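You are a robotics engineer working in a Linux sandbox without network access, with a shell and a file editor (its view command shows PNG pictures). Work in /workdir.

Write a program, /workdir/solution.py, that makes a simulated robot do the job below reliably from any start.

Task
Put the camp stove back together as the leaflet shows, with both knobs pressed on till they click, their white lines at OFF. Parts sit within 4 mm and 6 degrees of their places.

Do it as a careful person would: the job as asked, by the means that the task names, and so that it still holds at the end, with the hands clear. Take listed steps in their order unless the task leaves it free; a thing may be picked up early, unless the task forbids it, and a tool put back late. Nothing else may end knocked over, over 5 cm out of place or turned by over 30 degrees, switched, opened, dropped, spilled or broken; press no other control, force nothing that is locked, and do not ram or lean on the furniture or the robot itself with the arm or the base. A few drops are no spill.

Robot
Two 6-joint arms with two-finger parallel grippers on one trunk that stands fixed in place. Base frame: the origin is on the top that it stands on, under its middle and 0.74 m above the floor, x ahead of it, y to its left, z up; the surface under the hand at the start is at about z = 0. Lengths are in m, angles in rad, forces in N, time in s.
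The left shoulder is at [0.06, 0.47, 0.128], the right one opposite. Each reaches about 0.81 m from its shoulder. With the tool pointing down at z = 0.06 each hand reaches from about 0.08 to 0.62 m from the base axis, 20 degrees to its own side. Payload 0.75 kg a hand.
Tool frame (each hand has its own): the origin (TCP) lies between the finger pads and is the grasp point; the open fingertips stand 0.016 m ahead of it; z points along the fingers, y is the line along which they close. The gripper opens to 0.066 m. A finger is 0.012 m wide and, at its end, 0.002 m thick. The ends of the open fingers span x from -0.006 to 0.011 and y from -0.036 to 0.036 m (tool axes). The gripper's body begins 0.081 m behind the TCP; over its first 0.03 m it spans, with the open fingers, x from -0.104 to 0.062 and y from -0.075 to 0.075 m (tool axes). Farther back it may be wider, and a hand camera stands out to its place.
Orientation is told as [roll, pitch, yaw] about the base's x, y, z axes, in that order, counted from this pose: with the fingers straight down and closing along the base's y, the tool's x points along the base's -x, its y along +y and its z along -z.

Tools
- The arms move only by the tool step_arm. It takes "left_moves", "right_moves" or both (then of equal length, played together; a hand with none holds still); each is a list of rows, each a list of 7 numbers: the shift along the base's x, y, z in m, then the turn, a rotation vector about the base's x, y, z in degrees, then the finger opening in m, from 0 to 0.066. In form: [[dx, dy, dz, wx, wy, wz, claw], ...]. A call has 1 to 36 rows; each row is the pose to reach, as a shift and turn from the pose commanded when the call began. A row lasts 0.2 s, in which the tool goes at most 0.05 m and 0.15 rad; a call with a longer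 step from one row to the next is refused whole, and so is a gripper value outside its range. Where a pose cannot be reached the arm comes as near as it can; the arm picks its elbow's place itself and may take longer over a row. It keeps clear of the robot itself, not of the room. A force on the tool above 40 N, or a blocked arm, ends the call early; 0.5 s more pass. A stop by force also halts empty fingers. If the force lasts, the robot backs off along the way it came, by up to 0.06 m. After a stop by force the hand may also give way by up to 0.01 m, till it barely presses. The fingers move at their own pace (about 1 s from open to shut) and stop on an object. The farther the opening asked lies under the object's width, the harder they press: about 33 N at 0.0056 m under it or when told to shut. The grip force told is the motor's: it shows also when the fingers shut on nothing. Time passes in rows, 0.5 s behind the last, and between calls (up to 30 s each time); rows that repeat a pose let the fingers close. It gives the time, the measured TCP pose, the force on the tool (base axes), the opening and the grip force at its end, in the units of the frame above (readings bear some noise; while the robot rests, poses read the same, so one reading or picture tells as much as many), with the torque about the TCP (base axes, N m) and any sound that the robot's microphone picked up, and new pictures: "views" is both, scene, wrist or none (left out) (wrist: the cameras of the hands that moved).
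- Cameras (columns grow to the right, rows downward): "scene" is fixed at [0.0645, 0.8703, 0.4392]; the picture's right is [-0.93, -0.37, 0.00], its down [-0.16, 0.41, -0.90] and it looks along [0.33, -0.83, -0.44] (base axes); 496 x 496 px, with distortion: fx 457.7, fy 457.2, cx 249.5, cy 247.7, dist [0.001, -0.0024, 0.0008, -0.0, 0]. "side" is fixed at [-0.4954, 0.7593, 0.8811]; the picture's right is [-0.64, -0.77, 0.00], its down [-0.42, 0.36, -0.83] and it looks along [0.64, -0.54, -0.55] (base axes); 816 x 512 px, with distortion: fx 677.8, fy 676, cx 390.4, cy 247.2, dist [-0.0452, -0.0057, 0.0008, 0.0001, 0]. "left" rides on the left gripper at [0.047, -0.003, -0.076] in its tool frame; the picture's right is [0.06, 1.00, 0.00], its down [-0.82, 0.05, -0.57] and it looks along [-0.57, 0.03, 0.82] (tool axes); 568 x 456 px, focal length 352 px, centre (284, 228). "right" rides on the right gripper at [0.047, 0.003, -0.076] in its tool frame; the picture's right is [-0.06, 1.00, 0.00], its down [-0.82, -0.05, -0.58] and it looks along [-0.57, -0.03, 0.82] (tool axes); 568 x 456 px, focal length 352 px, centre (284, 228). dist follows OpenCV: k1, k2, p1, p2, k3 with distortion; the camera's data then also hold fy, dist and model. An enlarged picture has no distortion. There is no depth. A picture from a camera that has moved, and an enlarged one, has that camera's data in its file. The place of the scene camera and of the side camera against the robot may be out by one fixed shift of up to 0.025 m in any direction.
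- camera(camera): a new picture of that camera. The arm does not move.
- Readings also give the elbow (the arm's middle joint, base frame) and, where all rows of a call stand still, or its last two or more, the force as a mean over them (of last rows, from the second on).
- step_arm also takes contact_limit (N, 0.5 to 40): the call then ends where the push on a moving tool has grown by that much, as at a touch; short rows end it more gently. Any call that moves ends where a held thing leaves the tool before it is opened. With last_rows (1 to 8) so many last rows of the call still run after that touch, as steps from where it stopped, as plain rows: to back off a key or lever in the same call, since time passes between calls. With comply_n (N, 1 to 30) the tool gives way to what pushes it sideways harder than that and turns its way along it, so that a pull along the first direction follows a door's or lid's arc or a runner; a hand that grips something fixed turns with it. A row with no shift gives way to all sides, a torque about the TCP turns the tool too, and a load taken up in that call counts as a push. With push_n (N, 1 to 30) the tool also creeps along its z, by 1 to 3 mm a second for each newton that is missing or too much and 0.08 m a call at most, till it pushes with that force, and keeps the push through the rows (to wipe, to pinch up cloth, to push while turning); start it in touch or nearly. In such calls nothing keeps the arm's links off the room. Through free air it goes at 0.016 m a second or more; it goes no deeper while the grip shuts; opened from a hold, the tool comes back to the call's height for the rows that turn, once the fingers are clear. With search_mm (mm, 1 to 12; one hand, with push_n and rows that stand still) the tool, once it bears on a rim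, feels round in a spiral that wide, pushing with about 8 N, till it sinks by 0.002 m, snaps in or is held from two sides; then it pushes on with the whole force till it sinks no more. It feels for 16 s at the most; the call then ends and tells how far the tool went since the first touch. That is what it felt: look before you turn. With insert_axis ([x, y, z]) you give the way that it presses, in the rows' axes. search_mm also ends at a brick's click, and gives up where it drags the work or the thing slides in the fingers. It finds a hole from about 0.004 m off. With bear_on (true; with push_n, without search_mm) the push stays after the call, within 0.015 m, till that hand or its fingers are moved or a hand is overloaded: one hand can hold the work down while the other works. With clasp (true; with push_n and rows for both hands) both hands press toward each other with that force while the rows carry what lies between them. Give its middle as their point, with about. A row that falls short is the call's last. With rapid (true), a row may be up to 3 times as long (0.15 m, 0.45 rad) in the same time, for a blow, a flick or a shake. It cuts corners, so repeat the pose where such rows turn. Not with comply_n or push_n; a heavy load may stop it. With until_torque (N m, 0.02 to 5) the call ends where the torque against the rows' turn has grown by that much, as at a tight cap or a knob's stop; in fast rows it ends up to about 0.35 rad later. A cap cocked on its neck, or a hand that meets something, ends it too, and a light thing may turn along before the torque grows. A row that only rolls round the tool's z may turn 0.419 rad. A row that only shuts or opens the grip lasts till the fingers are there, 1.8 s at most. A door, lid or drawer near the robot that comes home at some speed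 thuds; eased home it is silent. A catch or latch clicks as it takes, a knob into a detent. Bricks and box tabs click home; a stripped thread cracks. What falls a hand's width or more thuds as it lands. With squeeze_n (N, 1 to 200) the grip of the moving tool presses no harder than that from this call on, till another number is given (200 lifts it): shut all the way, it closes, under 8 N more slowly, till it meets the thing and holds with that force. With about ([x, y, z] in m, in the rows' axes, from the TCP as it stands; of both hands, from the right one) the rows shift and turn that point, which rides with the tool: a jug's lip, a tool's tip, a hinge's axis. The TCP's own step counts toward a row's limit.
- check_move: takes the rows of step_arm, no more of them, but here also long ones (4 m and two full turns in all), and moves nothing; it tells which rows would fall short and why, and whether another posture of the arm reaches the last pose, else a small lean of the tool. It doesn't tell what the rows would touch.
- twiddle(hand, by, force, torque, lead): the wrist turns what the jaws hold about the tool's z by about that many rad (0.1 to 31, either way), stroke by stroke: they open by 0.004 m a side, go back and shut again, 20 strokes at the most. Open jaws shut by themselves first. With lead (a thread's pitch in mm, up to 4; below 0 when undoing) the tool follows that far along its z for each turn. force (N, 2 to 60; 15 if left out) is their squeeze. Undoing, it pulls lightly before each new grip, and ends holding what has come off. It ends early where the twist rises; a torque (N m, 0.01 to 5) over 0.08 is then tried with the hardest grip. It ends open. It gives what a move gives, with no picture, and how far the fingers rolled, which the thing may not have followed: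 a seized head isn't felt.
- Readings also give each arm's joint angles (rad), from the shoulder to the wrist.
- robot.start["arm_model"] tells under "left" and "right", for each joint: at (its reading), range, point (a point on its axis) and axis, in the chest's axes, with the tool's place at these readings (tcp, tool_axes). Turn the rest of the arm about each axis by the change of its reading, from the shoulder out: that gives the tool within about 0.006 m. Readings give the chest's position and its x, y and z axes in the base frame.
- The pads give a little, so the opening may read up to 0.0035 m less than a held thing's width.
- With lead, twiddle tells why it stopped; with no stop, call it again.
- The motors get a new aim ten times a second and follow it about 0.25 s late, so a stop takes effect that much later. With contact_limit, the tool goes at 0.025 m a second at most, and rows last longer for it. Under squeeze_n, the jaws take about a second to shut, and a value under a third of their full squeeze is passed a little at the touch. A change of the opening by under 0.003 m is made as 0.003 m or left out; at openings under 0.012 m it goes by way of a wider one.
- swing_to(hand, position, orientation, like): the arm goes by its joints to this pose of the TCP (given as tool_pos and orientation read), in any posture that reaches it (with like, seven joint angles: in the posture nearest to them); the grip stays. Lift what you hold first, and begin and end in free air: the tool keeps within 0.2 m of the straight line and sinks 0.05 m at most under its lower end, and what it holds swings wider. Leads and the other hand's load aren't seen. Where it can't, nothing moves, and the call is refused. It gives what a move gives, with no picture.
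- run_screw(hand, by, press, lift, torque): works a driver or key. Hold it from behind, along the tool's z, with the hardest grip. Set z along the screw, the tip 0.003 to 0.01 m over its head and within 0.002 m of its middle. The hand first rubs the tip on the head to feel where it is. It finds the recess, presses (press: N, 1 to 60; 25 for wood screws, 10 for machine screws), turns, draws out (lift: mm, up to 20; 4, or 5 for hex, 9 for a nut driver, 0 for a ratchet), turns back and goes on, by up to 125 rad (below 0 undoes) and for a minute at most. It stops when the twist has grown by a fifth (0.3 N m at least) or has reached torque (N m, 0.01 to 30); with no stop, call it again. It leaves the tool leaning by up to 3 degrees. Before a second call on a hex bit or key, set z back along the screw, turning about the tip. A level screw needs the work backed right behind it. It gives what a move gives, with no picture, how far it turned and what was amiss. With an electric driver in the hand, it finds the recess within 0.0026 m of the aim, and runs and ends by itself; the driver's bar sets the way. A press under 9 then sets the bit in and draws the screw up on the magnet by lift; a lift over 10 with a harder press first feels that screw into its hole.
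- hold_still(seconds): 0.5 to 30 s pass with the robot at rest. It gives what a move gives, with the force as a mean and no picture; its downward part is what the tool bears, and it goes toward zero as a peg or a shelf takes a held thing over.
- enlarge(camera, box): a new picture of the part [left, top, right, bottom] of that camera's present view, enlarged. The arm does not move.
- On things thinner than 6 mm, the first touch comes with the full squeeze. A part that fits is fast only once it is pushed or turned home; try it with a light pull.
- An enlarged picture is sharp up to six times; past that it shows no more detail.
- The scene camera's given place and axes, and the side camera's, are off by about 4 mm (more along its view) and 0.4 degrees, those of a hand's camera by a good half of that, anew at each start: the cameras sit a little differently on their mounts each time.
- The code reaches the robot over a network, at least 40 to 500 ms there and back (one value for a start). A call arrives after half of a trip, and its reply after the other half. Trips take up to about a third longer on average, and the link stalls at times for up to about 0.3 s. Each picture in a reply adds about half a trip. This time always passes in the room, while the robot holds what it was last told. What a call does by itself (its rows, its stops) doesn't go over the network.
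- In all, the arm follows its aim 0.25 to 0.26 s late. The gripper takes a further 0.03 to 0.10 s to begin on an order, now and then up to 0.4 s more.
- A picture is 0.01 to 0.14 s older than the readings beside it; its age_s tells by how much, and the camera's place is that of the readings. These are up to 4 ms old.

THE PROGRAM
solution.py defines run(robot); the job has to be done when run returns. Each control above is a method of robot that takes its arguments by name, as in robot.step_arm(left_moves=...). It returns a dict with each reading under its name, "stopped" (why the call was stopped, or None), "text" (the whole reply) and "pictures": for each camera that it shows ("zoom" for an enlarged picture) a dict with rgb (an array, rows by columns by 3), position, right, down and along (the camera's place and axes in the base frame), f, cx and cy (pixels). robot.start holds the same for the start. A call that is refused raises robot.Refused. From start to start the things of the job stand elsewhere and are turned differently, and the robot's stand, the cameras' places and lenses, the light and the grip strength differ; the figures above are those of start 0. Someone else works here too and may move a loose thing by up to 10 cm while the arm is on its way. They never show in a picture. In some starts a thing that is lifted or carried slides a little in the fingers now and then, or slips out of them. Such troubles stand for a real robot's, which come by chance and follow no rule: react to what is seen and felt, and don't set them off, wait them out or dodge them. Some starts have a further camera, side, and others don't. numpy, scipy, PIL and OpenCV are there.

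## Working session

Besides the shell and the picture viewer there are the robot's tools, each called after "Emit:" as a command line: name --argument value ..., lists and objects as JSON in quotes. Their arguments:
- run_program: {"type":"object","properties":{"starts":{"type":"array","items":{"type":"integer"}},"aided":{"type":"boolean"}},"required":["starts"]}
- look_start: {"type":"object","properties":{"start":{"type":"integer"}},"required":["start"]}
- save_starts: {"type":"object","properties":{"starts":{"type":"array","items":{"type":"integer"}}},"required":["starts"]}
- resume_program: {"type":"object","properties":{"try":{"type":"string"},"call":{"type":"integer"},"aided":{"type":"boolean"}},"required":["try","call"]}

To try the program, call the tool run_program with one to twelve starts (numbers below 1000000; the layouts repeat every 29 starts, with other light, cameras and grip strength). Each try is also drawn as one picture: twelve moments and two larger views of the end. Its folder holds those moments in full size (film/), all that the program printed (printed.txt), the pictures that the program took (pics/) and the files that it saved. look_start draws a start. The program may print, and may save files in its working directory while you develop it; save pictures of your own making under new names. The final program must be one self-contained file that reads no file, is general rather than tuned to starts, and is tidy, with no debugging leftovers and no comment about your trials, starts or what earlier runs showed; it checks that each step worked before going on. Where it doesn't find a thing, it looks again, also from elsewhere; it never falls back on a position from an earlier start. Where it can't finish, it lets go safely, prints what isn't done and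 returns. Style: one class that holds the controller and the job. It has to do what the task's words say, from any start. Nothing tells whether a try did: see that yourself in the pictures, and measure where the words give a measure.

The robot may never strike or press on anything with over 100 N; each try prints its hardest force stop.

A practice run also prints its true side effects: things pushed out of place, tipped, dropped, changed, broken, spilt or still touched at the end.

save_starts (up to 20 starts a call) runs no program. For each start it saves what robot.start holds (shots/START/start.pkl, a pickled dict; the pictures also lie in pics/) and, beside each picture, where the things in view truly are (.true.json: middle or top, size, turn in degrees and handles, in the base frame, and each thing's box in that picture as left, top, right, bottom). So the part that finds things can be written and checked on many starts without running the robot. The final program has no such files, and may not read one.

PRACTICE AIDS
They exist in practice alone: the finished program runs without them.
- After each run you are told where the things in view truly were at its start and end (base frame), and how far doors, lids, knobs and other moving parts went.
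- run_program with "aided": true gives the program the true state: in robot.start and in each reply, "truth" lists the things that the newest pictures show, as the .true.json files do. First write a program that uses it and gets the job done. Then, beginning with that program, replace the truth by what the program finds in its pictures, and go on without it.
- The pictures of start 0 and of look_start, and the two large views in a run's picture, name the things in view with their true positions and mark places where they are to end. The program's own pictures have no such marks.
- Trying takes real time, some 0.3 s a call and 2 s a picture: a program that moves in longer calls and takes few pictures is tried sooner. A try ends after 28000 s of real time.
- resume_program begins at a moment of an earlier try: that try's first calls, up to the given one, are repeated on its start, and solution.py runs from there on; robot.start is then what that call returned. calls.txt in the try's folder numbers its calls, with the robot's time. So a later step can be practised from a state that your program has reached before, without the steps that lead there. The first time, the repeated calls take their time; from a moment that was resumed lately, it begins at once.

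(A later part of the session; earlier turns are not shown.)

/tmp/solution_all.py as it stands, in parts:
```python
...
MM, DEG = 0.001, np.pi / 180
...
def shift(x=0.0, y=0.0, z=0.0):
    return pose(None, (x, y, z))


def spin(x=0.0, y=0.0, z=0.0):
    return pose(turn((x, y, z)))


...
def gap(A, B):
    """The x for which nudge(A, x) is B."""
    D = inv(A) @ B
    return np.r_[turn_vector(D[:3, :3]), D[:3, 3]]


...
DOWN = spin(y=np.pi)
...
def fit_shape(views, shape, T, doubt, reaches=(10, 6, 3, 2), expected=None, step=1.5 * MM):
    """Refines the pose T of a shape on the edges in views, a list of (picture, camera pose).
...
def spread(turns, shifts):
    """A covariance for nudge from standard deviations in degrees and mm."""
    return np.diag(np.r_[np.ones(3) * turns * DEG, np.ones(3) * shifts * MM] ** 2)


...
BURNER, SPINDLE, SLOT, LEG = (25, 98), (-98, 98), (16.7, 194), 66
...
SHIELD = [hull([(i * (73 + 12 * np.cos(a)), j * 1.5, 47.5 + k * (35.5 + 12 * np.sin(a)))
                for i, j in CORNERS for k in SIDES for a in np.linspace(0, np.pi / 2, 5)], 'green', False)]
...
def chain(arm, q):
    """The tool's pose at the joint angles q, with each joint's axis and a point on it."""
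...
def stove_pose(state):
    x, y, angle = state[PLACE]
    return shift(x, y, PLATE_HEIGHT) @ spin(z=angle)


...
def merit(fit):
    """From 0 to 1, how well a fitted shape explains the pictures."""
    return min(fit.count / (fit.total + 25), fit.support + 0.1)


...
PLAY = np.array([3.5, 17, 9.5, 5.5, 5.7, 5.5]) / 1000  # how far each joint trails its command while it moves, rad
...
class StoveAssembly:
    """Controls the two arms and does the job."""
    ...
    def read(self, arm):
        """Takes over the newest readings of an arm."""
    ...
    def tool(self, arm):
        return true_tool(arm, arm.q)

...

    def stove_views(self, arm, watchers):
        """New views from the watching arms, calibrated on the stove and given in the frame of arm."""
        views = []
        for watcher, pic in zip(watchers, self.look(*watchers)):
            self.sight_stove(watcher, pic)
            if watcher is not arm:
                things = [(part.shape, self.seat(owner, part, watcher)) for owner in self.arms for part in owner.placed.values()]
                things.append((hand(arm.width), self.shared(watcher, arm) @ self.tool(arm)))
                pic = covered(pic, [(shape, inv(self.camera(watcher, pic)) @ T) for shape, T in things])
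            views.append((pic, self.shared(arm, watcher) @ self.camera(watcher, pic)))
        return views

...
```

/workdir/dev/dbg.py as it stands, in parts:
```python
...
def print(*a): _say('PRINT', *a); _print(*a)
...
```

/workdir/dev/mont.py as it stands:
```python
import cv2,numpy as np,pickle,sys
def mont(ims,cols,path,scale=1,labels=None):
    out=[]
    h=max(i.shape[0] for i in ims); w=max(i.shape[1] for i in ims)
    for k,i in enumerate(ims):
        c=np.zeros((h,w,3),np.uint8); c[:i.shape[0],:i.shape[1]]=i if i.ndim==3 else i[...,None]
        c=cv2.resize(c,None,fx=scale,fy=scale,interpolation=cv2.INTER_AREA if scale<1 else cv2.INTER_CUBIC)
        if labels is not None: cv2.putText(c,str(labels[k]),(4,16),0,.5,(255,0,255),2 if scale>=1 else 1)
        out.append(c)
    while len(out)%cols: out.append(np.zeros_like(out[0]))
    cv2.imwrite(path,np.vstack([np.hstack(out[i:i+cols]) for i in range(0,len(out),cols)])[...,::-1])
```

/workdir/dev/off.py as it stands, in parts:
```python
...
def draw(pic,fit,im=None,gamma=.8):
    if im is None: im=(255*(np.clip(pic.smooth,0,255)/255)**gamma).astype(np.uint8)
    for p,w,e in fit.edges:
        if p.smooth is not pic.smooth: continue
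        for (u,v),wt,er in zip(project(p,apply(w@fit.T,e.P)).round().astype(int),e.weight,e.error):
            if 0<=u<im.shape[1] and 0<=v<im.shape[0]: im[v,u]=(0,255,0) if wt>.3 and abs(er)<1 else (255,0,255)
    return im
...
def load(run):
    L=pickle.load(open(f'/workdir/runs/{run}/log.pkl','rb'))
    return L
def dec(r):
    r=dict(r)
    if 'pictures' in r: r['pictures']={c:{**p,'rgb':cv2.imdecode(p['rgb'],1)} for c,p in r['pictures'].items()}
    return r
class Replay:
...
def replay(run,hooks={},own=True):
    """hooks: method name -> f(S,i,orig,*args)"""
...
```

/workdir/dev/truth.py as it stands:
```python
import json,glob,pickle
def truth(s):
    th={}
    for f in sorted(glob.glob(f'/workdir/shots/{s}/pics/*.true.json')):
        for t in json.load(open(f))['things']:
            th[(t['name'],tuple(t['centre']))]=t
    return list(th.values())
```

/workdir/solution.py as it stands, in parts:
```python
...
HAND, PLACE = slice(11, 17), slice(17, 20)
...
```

```bash
cd /workdir && cat > /tmp/k.py <<'E'
exec(open('/workdir/dev/off.py').read())
np.set_printoptions(suppress=True,linewidth=200,precision=1)
for run in ('016_start4','016_start0','016_start2'):
  A=pickle.load(open('/tmp/sag_%s.pkl'%run,'rb')); L=load(run); S=StoveAssembly(Rec(start=dec(L[0][2])))
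  for arm in S.arms:
    D=[d for d in A if d['side']==arm.side]
    # travels that follow a fine approach or a saturated move
    R=[d for d in D if not d['fine'] and abs(d['goal']-d['q0']).max()>.15]
    dz=np.array([chain(arm,d['q'])[0][2,3]-chain(arm,d['goal'])[0][2,3] for d in R])*1000
    X=np.array([[1,d['r'][0]-d['r0'][0],d['r'][3]-d['r0'][3],d['lag'][1]/PLAY[1],d['lag0'][1]/PLAY[1],bool(d['held'])] for d in R])
    c=np.linalg.lstsq(X,dz,rcond=None)[0]; print(run,arm.side,len(R),c,'res',np.std(dz-X@c).round(1),'raw',np.std(dz).round(1),dz.min().round(),dz.max().round())
    if run=='016_start4':
        for d,z,x in zip(R,dz,X):
            if abs(z)>7: print('   ',d['i'],round(z),np.round(x[1:3]*1000),x[3:],round(d['r'][0],2),(d['q']-d['goal'])*1000)
E
python /tmp/k.py
```

```text
016_start4 1 44 [ -0.  -55.3  -1.7   2.8  -1.9   2.1] res 4.4 raw 6.7 -19.0 13.0
    14 -11 [17. -6.] [-0.1  0.8  0. ] 0.44 [  0.7  20.    7.8  -3.9 -11.4   2.9]
    44 13 [-159.   62.] [-1. -1.  0.] 0.33 [  3.5 -10.1 -30.3  -6.1  15.    3.4]
    72 8 [-164. -143.] [-1.  -0.4  0. ] 0.17 [ -6.6 -51.4   4.9  -6.1  21.8  -9.2]
    84 -12 [345.  70.] [ 0.3 -0.6  1. ] 0.5 [-0.2 25.2 -0.4 -3.1  2.5  3.1]
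    143 -9 [249.  76.] [ 0.5 -0.9  1. ] 0.5 [-5.7 15.8  4.  -0.8 -9.3 -6.1]
    154 9 [-171.   18.] [-1.  -0.8  0. ] 0.33 [  1.5  -9.2 -21.5   3.6  15.3  -7.6]
    192 -11 [124.  91.] [-1. -1.  1.] 0.5 [  4.4  27.3  -9.5 -21.1   6.8  11.1]
    208 12 [-171.   10.] [-1. -0.  0.] 0.33 [  2.5 -12.9 -26.4   1.5  23.5  -1.6]
    351 -19 [  2. -28.] [-1.  -0.9  0. ] 0.56 [-8.1 41.5 -9.8  7.5  5.2 -9.5]
    359 11 [ 1. 55.] [ 0.1 -0.4  1. ] 0.56 [  0.4 -12.  -15.9  -0.6   7.    1. ]
    360 8 [-132.   54.] [-1.   0.8  1. ] 0.43 [ 15.6  44.1 -82.4 -34.   91.8 -19.8]
    410 8 [-91. -17.] [-1.  -0.7  0. ] 0.33 [-19.4  -4.9 -21.5  20.7  19.7 -19.2]
016_start4 -1 51 [  0.6 -37.8  -1.2   0.7   0.2  -4.4] res 5.4 raw 7.7 -16.0 14.0
    14 -7 [17. -6.] [-1.   0.1  0. ] 0.43 [ -3.6   7.8  14.1   3.9 -10.9   7. ]
    57 -9 [218.  60.] [ 1.  -0.9  1. ] 0.51 [ 1.7 19.5 -4.5 -3.7 -2.6  7.3]
    71 14 [-179.   51.] [-1. -1.  0.] 0.32 [  4.5 -12.  -32.4  -8.6  20.1   6.1]
    106 9 [-154. -138.] [-1.  -0.3  0. ] 0.17 [  7.6 -44.6  -4.2 -17.9  31.3  26.2]
    118 -12 [343.  68.] [ 1.  -0.6  1. ] 0.52 [ -4.1  32.8 -18.3   8.4  16.4 -12. ]
    165 -14 [225.  78.] [-1.  -0.9  1. ] 0.52 [ -0.9  24.7   3.9   0.3 -10.5   5.8]
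    181 14 [-192.   26.] [-1.  1.  0.] 0.32 [ -2.4 -18.7 -25.7   4.   20.  -13.9]
    219 -13 [145.  90.] [-1. -1.  1.] 0.52 [  5.6  49.3 -40.8 -28.1  31.7   2.4]
    235 13 [ 0. 40.] [ 0.5 -0.5  0. ] 0.52 [  1.  -11.9 -21.9  -0.5  10.9   1.4]
    237 14 [-191.   10.] [-1.  1.  0.] 0.32 [  0.9 -15.5 -30.5   4.1  28.3  -7.4]
    273 -12 [55. 86.] [ 1. -1.  1.] 0.52 [-18.6  56.2 -55.4  35.4  45.1 -11.7]
    285 11 [-199.   -9.] [-1.   0.7  0. ] 0.32 [ 16.5  -4.6 -30.2 -27.9  24.9  18.6]
    347 9 [-120.   73.] [-1.  -0.9  0. ] 0.32 [-14.8  -0.1 -28.8  22.2  20.5 -31. ]
    360 -8 [210.  -1.] [ 1. -1.  0.] 0.54 [ -4.9  12.7   4.6  14.6  -1.5 -13.1]
    393 -9 [213.   6.] [ 1. -1.  0.] 0.54 [ 0.6  6.5 15.6  0.6 -5.4 -2.8]
    414 -16 [ -0. -30.] [-1.  -0.9  0. ] 0.55 [ -3.5  34.2 -10.4   0.1  10.   -0.9]
    473 -16 [ 0. 51.] [0.6 1.  1. ] 0.43 [-1.1 28.2 12.2  2.  -2.9 -2. ]
    475 -12 [3. 3.] [ 1. -1.  1.] 0.44 [ 0.4 25.   3.9  3.6 -7.2 -2.6]
016_start0 1 126 [  0.9 -42.8  12.2   1.9   1.3  -1.9] res 5.6 raw 7.1 -22.0 21.0
016_start0 -1 40 [  0.5 -46.8   3.7   3.7   0.1  -1. ] res 4.3 raw 6.5 -19.0 16.0
016_start2 1 35 [  0.6 -45.   -5.1   1.   -0.5   0.3] res 3.2 raw 6.2 -12.0 15.0
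016_start2 -1 29 [  0.2 -39.8  11.7  -0.4  -3.2  -1.9] res 2.8 raw 6.7 -12.0 13.0
```

```bash
cd /workdir && cat > dev/fits.py <<'E'
"""fits.py RUN CALL [CALL...]: overlays of the last fits made on the pictures of those calls"""
exec(open('/workdir/dev/off.py').read())
run=sys.argv[1]; want=[int(a) for a in sys.argv[2:] if a.isdigit()]; scale=float(os.environ.get('SC',1.0)); own='new' not in sys.argv
text=open(f'/workdir/runs/{run}/solution.py').read().split('# ======== development only')[0] if own else src
G={}; exec(compile(text,run,'exec'),G); G['print']=lambda *a,**k:None
R=Replay(load(run)); R.L=R.L[:max(want)+1]; F={}
fs=G['fit_shape']
def spy(views,shape,*a,**k):
    f=fs(views,shape,*a,**k)
    if R.i in want:
        name='stove' if shape is G['STOVE'] else 'part'
        if (R.i,name) not in F or name=='stove' or G['merit'](f)>G['merit'](F[R.i,name][-1]) or len(a)>2 and a[2]==(3,2): F.setdefault((R.i,name),[]).append(f)
    return f
G['fit_shape']=spy
S=G['StoveAssembly'](R)
try: S.run()
except StopIteration: pass
ims=[];lab=[]
for i in want:
    for c,p in dec(R.L[i][2]).get('pictures',{}).items():
        sm=cv2.GaussianBlur(p['rgb'].astype(np.float32),(0,0),.7); im=(255*(p['rgb']/255)**.75).astype(np.uint8); l=f'{i} {c}'
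        for name in ('stove','part'):
            for f in F.get((i,name),[])[::-1]:
                P=[q for q,_,_ in f.edges if np.array_equal(q.smooth,sm)]
                if P: draw(P[0],f,im); l+=' %s %.2f'%(name,G['merit'](f)); break
        ims.append(im); lab.append(l)
mont(ims,min(len(ims),int(1750/(568*scale))),'/tmp/a.png',scale,lab)
print([a.state[PLACE]*1000 for a in S.arms])
pickle.dump((S.arms[0].state,S.arms[1].state),open('/tmp/st.pkl','wb'))
E
SC=1.0 python dev/fits.py 016_start4 368 377 380 383
```

```text
[array([376.11,  11.01,   2.51]), array([376.55,  15.95,  13.98])]
```

View /tmp/a.png

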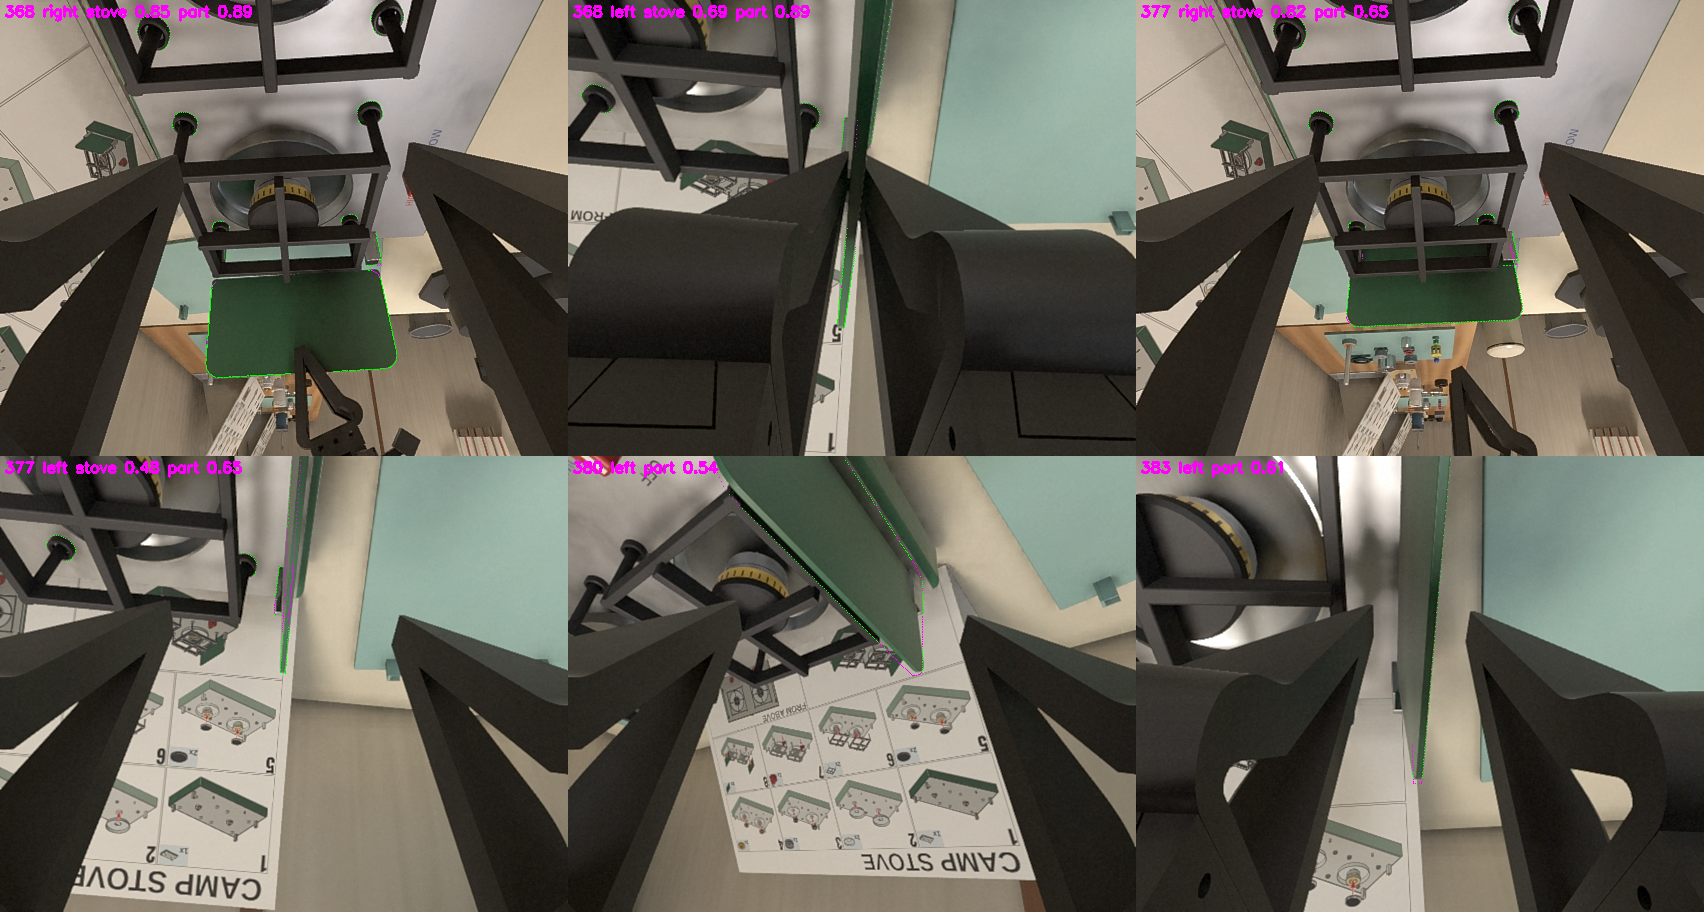

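```bash
cd /workdir && cat > dev/t/sh.py <<'E'
exec(open('/workdir/dev/off.py').read())
D=[]
def hook(S,i,f,arm,watchers):
    v=f()
    if len(v)>1:
        D.append(dict(i=S.robot.i,side=arm.side,views=[({**vars(p),'smooth':p.smooth.astype(np.float16)},c) for p,c in v],tool=S.tool(arm),held=arm.held and arm.held.T.copy(),seat=stove_pose(arm.state)@shift(SLOT[0]*MM,arm.side*SLOT[1]*MM)))
    return v
replay(sys.argv[1],{'stove_views':hook})
pickle.dump(D,open('/tmp/sh_%s.pkl'%sys.argv[1],'wb'))
E
(python dev/t/sh.py 016_start4 & python dev/t/sh.py 016_start7; wait) 2>&1 | tail -3
cat > /tmp/k.py <<'E'
exec(open('/workdir/dev/off.py').read())
np.set_printoptions(suppress=True,linewidth=200,precision=1)
g=lambda A,B: gap(A,B)/np.r_[[DEG]*3,[MM]*3]
for run in ('016_start4','016_start7'):
  for d in pickle.load(open('/tmp/sh_%s.pkl'%run,'rb'))[:14]:
    views=[(Rec(**{**p,'smooth':p['smooth'].astype(np.float32)}),c) for p,c in d['views']]
    if d['held'] is None: T=d['seat']; R=T
    else:
        H=d['held']; a=np.arctan2(H[0,2],-H[2,2]); H=shift(H[0,3],0,H[2,3])@spin(y=-a)@DOWN; T=R=d['tool']@H
    fl=fit_shape(views[1:],SHIELD,T,spread((.01,5,.01),(4,.01,4)),(16,10,5,3,2),step=1*MM)
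    fr=fit_shape(views[1:],SHIELD,fl.T,spread((.01,5,.01),(4,4,4)),(3,2,2),step=1*MM)
    own=fit_shape(views[:1],SHIELD,fl.T,spread((1.5,.1,1),(.1,2,.1)),(10,5,3,2),step=1*MM)
    print(run,d['i'],d['held'] is None,'flat %.2f'%merit(fl),g(R,fl.T)[[1,3,5]],'free %.2f'%merit(fr),g(R,fr.T)[3:],'own %.2f'%merit(own),g(R,own.T)[[0,2,4]],'seat',g(d['seat'],own.T))
E
python /tmp/k.py
```

```text
016_start4 362 False flat 0.87 [-0.2  0.2  0.4] free 0.89 [0.1 1.4 0.2] own 0.84 [-0.1  0.  -0.1] seat [ 3.8  0.5 -0.5  1.8  4.4 72. ]
016_start4 368 False flat 0.90 [ 0.1  0.2 -0.3] free 0.89 [ 0.2  1.2 -0.5] own 0.83 [-0.1 -0.5  0.2] seat [-1.6 -0.4  0.   0.4 -1.3 44.2]
016_start4 373 False flat 0.84 [ 1.6 -1.6  0.3] free 0.84 [-1.8  1.7 -0.2] own 0.79 [ 0.  -0.2 -0.1] seat [-2.6 -0.3  0.2  0.4 -0.9 -0.3]
016_start4 377 True flat 0.69 [ 0.1  0.6 -0.2] free 0.85 [-0.4  4.  -1.6] own 0.35 [-0.9  1.4  0.9] seat [-0.9  0.1  1.4  0.6  0.9 -0.2]
016_start4 395 False flat 0.85 [-0.1  2.5 -3.7] free 0.89 [ 2.3  2.1 -4. ] own 0.77 [-0.  0. -0.] seat [-0.4 -0.5  0.1  5.  -1.9 63.5]
016_start4 400 False flat 0.90 [-0.2  0.  -0.2] free 0.90 [-0.   1.3 -0.5] own 0.88 [-0. -0. -0.] seat [-2.  -0.1 -0.4  0.2 -1.6 43.5]
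016_start4 405 False flat 0.83 [ 0.3 -0.5 -0.4] free 0.84 [-0.6  1.6 -0.9] own 0.78 [0.  0.1 0. ] seat [-2.7 -0.8 -0.1 -0.1 -1.5 -0.9]
016_start4 409 True flat 0.69 [-0.2  0.3 -0.7] free 0.86 [-0.5  3.3 -1.9] own 0.57 [-0.9  0.5  0.9] seat [-0.9 -0.2  0.5  0.3  0.9 -0.7]
016_start4 425 False flat 0.77 [-0.1 -0.2 -0.2] free 0.92 [-0.4 -2.5 -0.7] own 0.81 [ 0.  -0.2  0. ] seat [-3.   0.6 -0.3  0.2 -2.3 67.5]
016_start4 430 False flat 0.88 [-0.1 -0.2 -0.3] free 0.90 [-0.  -2.1 -0.7] own 0.88 [-0.  -0.2  0. ] seat [ 1.9 -0.2  0.4  0.1  1.8 44. ]
016_start4 435 False flat 0.73 [ 0.5 -0.4 -0.3] free 0.83 [-0.9 -2.4 -1. ] own 0.85 [-0.1 -0.4  0.1] seat [ 2.7 -0.9 -0.1  0.5  2.  -0.4]
016_start4 439 True flat 0.68 [ 0.   0.1 -0.7] free 0.85 [-0.9 -3.7 -2. ] own 0.70 [ 1.  -0.1 -1.1] seat [ 1.   0.  -0.1  0.1 -1.1 -0.7]
016_start4 457 False flat 0.79 [ 0.4  4.6 -3. ] free 0.89 [ 4.5 -2.4 -3.4] own 0.89 [ 0.  -0.2 -0. ] seat [ 0.2  0.2  0.2  5.4  0.7 65. ]
016_start4 462 False flat 0.87 [ 0.9 -2.2 -5.4] free 0.91 [-2.2 -1.8 -5.8] own 0.88 [ 0.  -0.2  0. ] seat [ 1.4  0.7 -0.6 -3.1  3.2 38.8]
016_start7 444 False flat 0.56 [0.3 0.8 0.3] free 0.92 [ 0.4  3.3 -0.3] own 0.86 [ 0.   0.1 -0. ] seat [ 3.3  1.   0.  -1.4  0.9 69.7]
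016_start7 450 False flat 0.82 [-0.2  0.   0.1] free 0.89 [-0.3  2.4 -0.4] own 0.86 [ 0.   0.1 -0. ] seat [-2.1 -0.4  0.2 -0.3 -3.1 44. ]
016_start7 457 False flat 0.30 [ 3.7 -6.9  7.1] free 0.41 [-7.9  2.7 10.1] own 0.33 [ 0.1 -0.4 -0.1] seat [-6.3 -0.6 -0.5  1.  -8.  12.3]
016_start7 459 False flat 0.80 [-1.9  2.   0.9] free 0.89 [1.6 2.4 0.5] own 0.83 [-0.1  0.  -0.1] seat [-4.   0.8 -0.3 -4.2 -2.9 44.4]
016_start7 463 False flat 0.73 [-0.1  0.6  0. ] free 0.89 [ 0.1  2.4 -0.5] own 0.82 [ 0.   0.1 -0. ] seat [-1.6 -0.1  0.1  1.4 -5.1 44.5]
016_start7 468 False flat 0.64 [-10.8   6.3  11. ] free 0.75 [ 7.   2.6 10.9] own 0.15 [ 0.4  0.1 -0.4] seat [ -3.3 -13.2  -0.2  11.5  -4.6  16.7]
016_start7 470 False flat 0.56 [-0.8  0.2  0.9] free 0.85 [0.7 2.9 0.3] own 0.79 [ 0.1 -0.  -0. ] seat [ -1.5 -12.   -0.5   8.2  -2.2  39.2]
016_start7 475 False flat 0.84 [-0.3  0.7 -0.4] free 0.89 [ 0.4  2.4 -0.8] own 0.68 [ 0.1  0.2 -0. ] seat [-2.7 -0.4  0.8  0.4 -3.8 43.1]
016_start7 480 False flat 0.30 [ 9.6 -5.4  1.9] free 0.49 [-9.4  0.9  8.1] own 0.16 [ 0.3 -1.2 -0.4] seat [-4.6  7.3 -0.3 -2.1 -4.8  8.9]
016_start7 526 False flat 0.68 [0.6 0.1 0. ] free 0.92 [-0.   2.7 -0.5] own 0.85 [-0.   0.2 -0.1] seat [ 3.4  0.8  0.3  1.   3.  69.5]
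016_start7 532 False flat 0.84 [-0.2  0.3 -0.1] free 0.89 [-0.1  2.2 -0.5] own 0.88 [-0.   0.2 -0.1] seat [-2.1 -0.3  0.2 -0.7 -1.4 43.6]
016_start7 540 False flat 0.60 [-9.8  7.9  8.5] free 0.76 [8.4 3.4 7.8] own 0.29 [ 0.2 -0.9 -0.1] seat [ -4.4 -12.2  -2.1   5.7  -7.8  15. ]
016_start7 542 False flat 0.67 [-1.2  2.1  0.1] free 0.90 [ 1.6  2.8 -0.3] own 0.89 [-0.   0.2 -0.1] seat [ -2.8 -11.5  -0.7   8.8  -1.6  46.5]
016_start7 546 False flat 0.87 [-0.3  0.7 -0.2] free 0.90 [ 0.5  2.2 -0.6] own 0.89 [-0.   0.2 -0. ] seat [-2.6 -0.1  0.2  0.6 -3.2 44.3]
```

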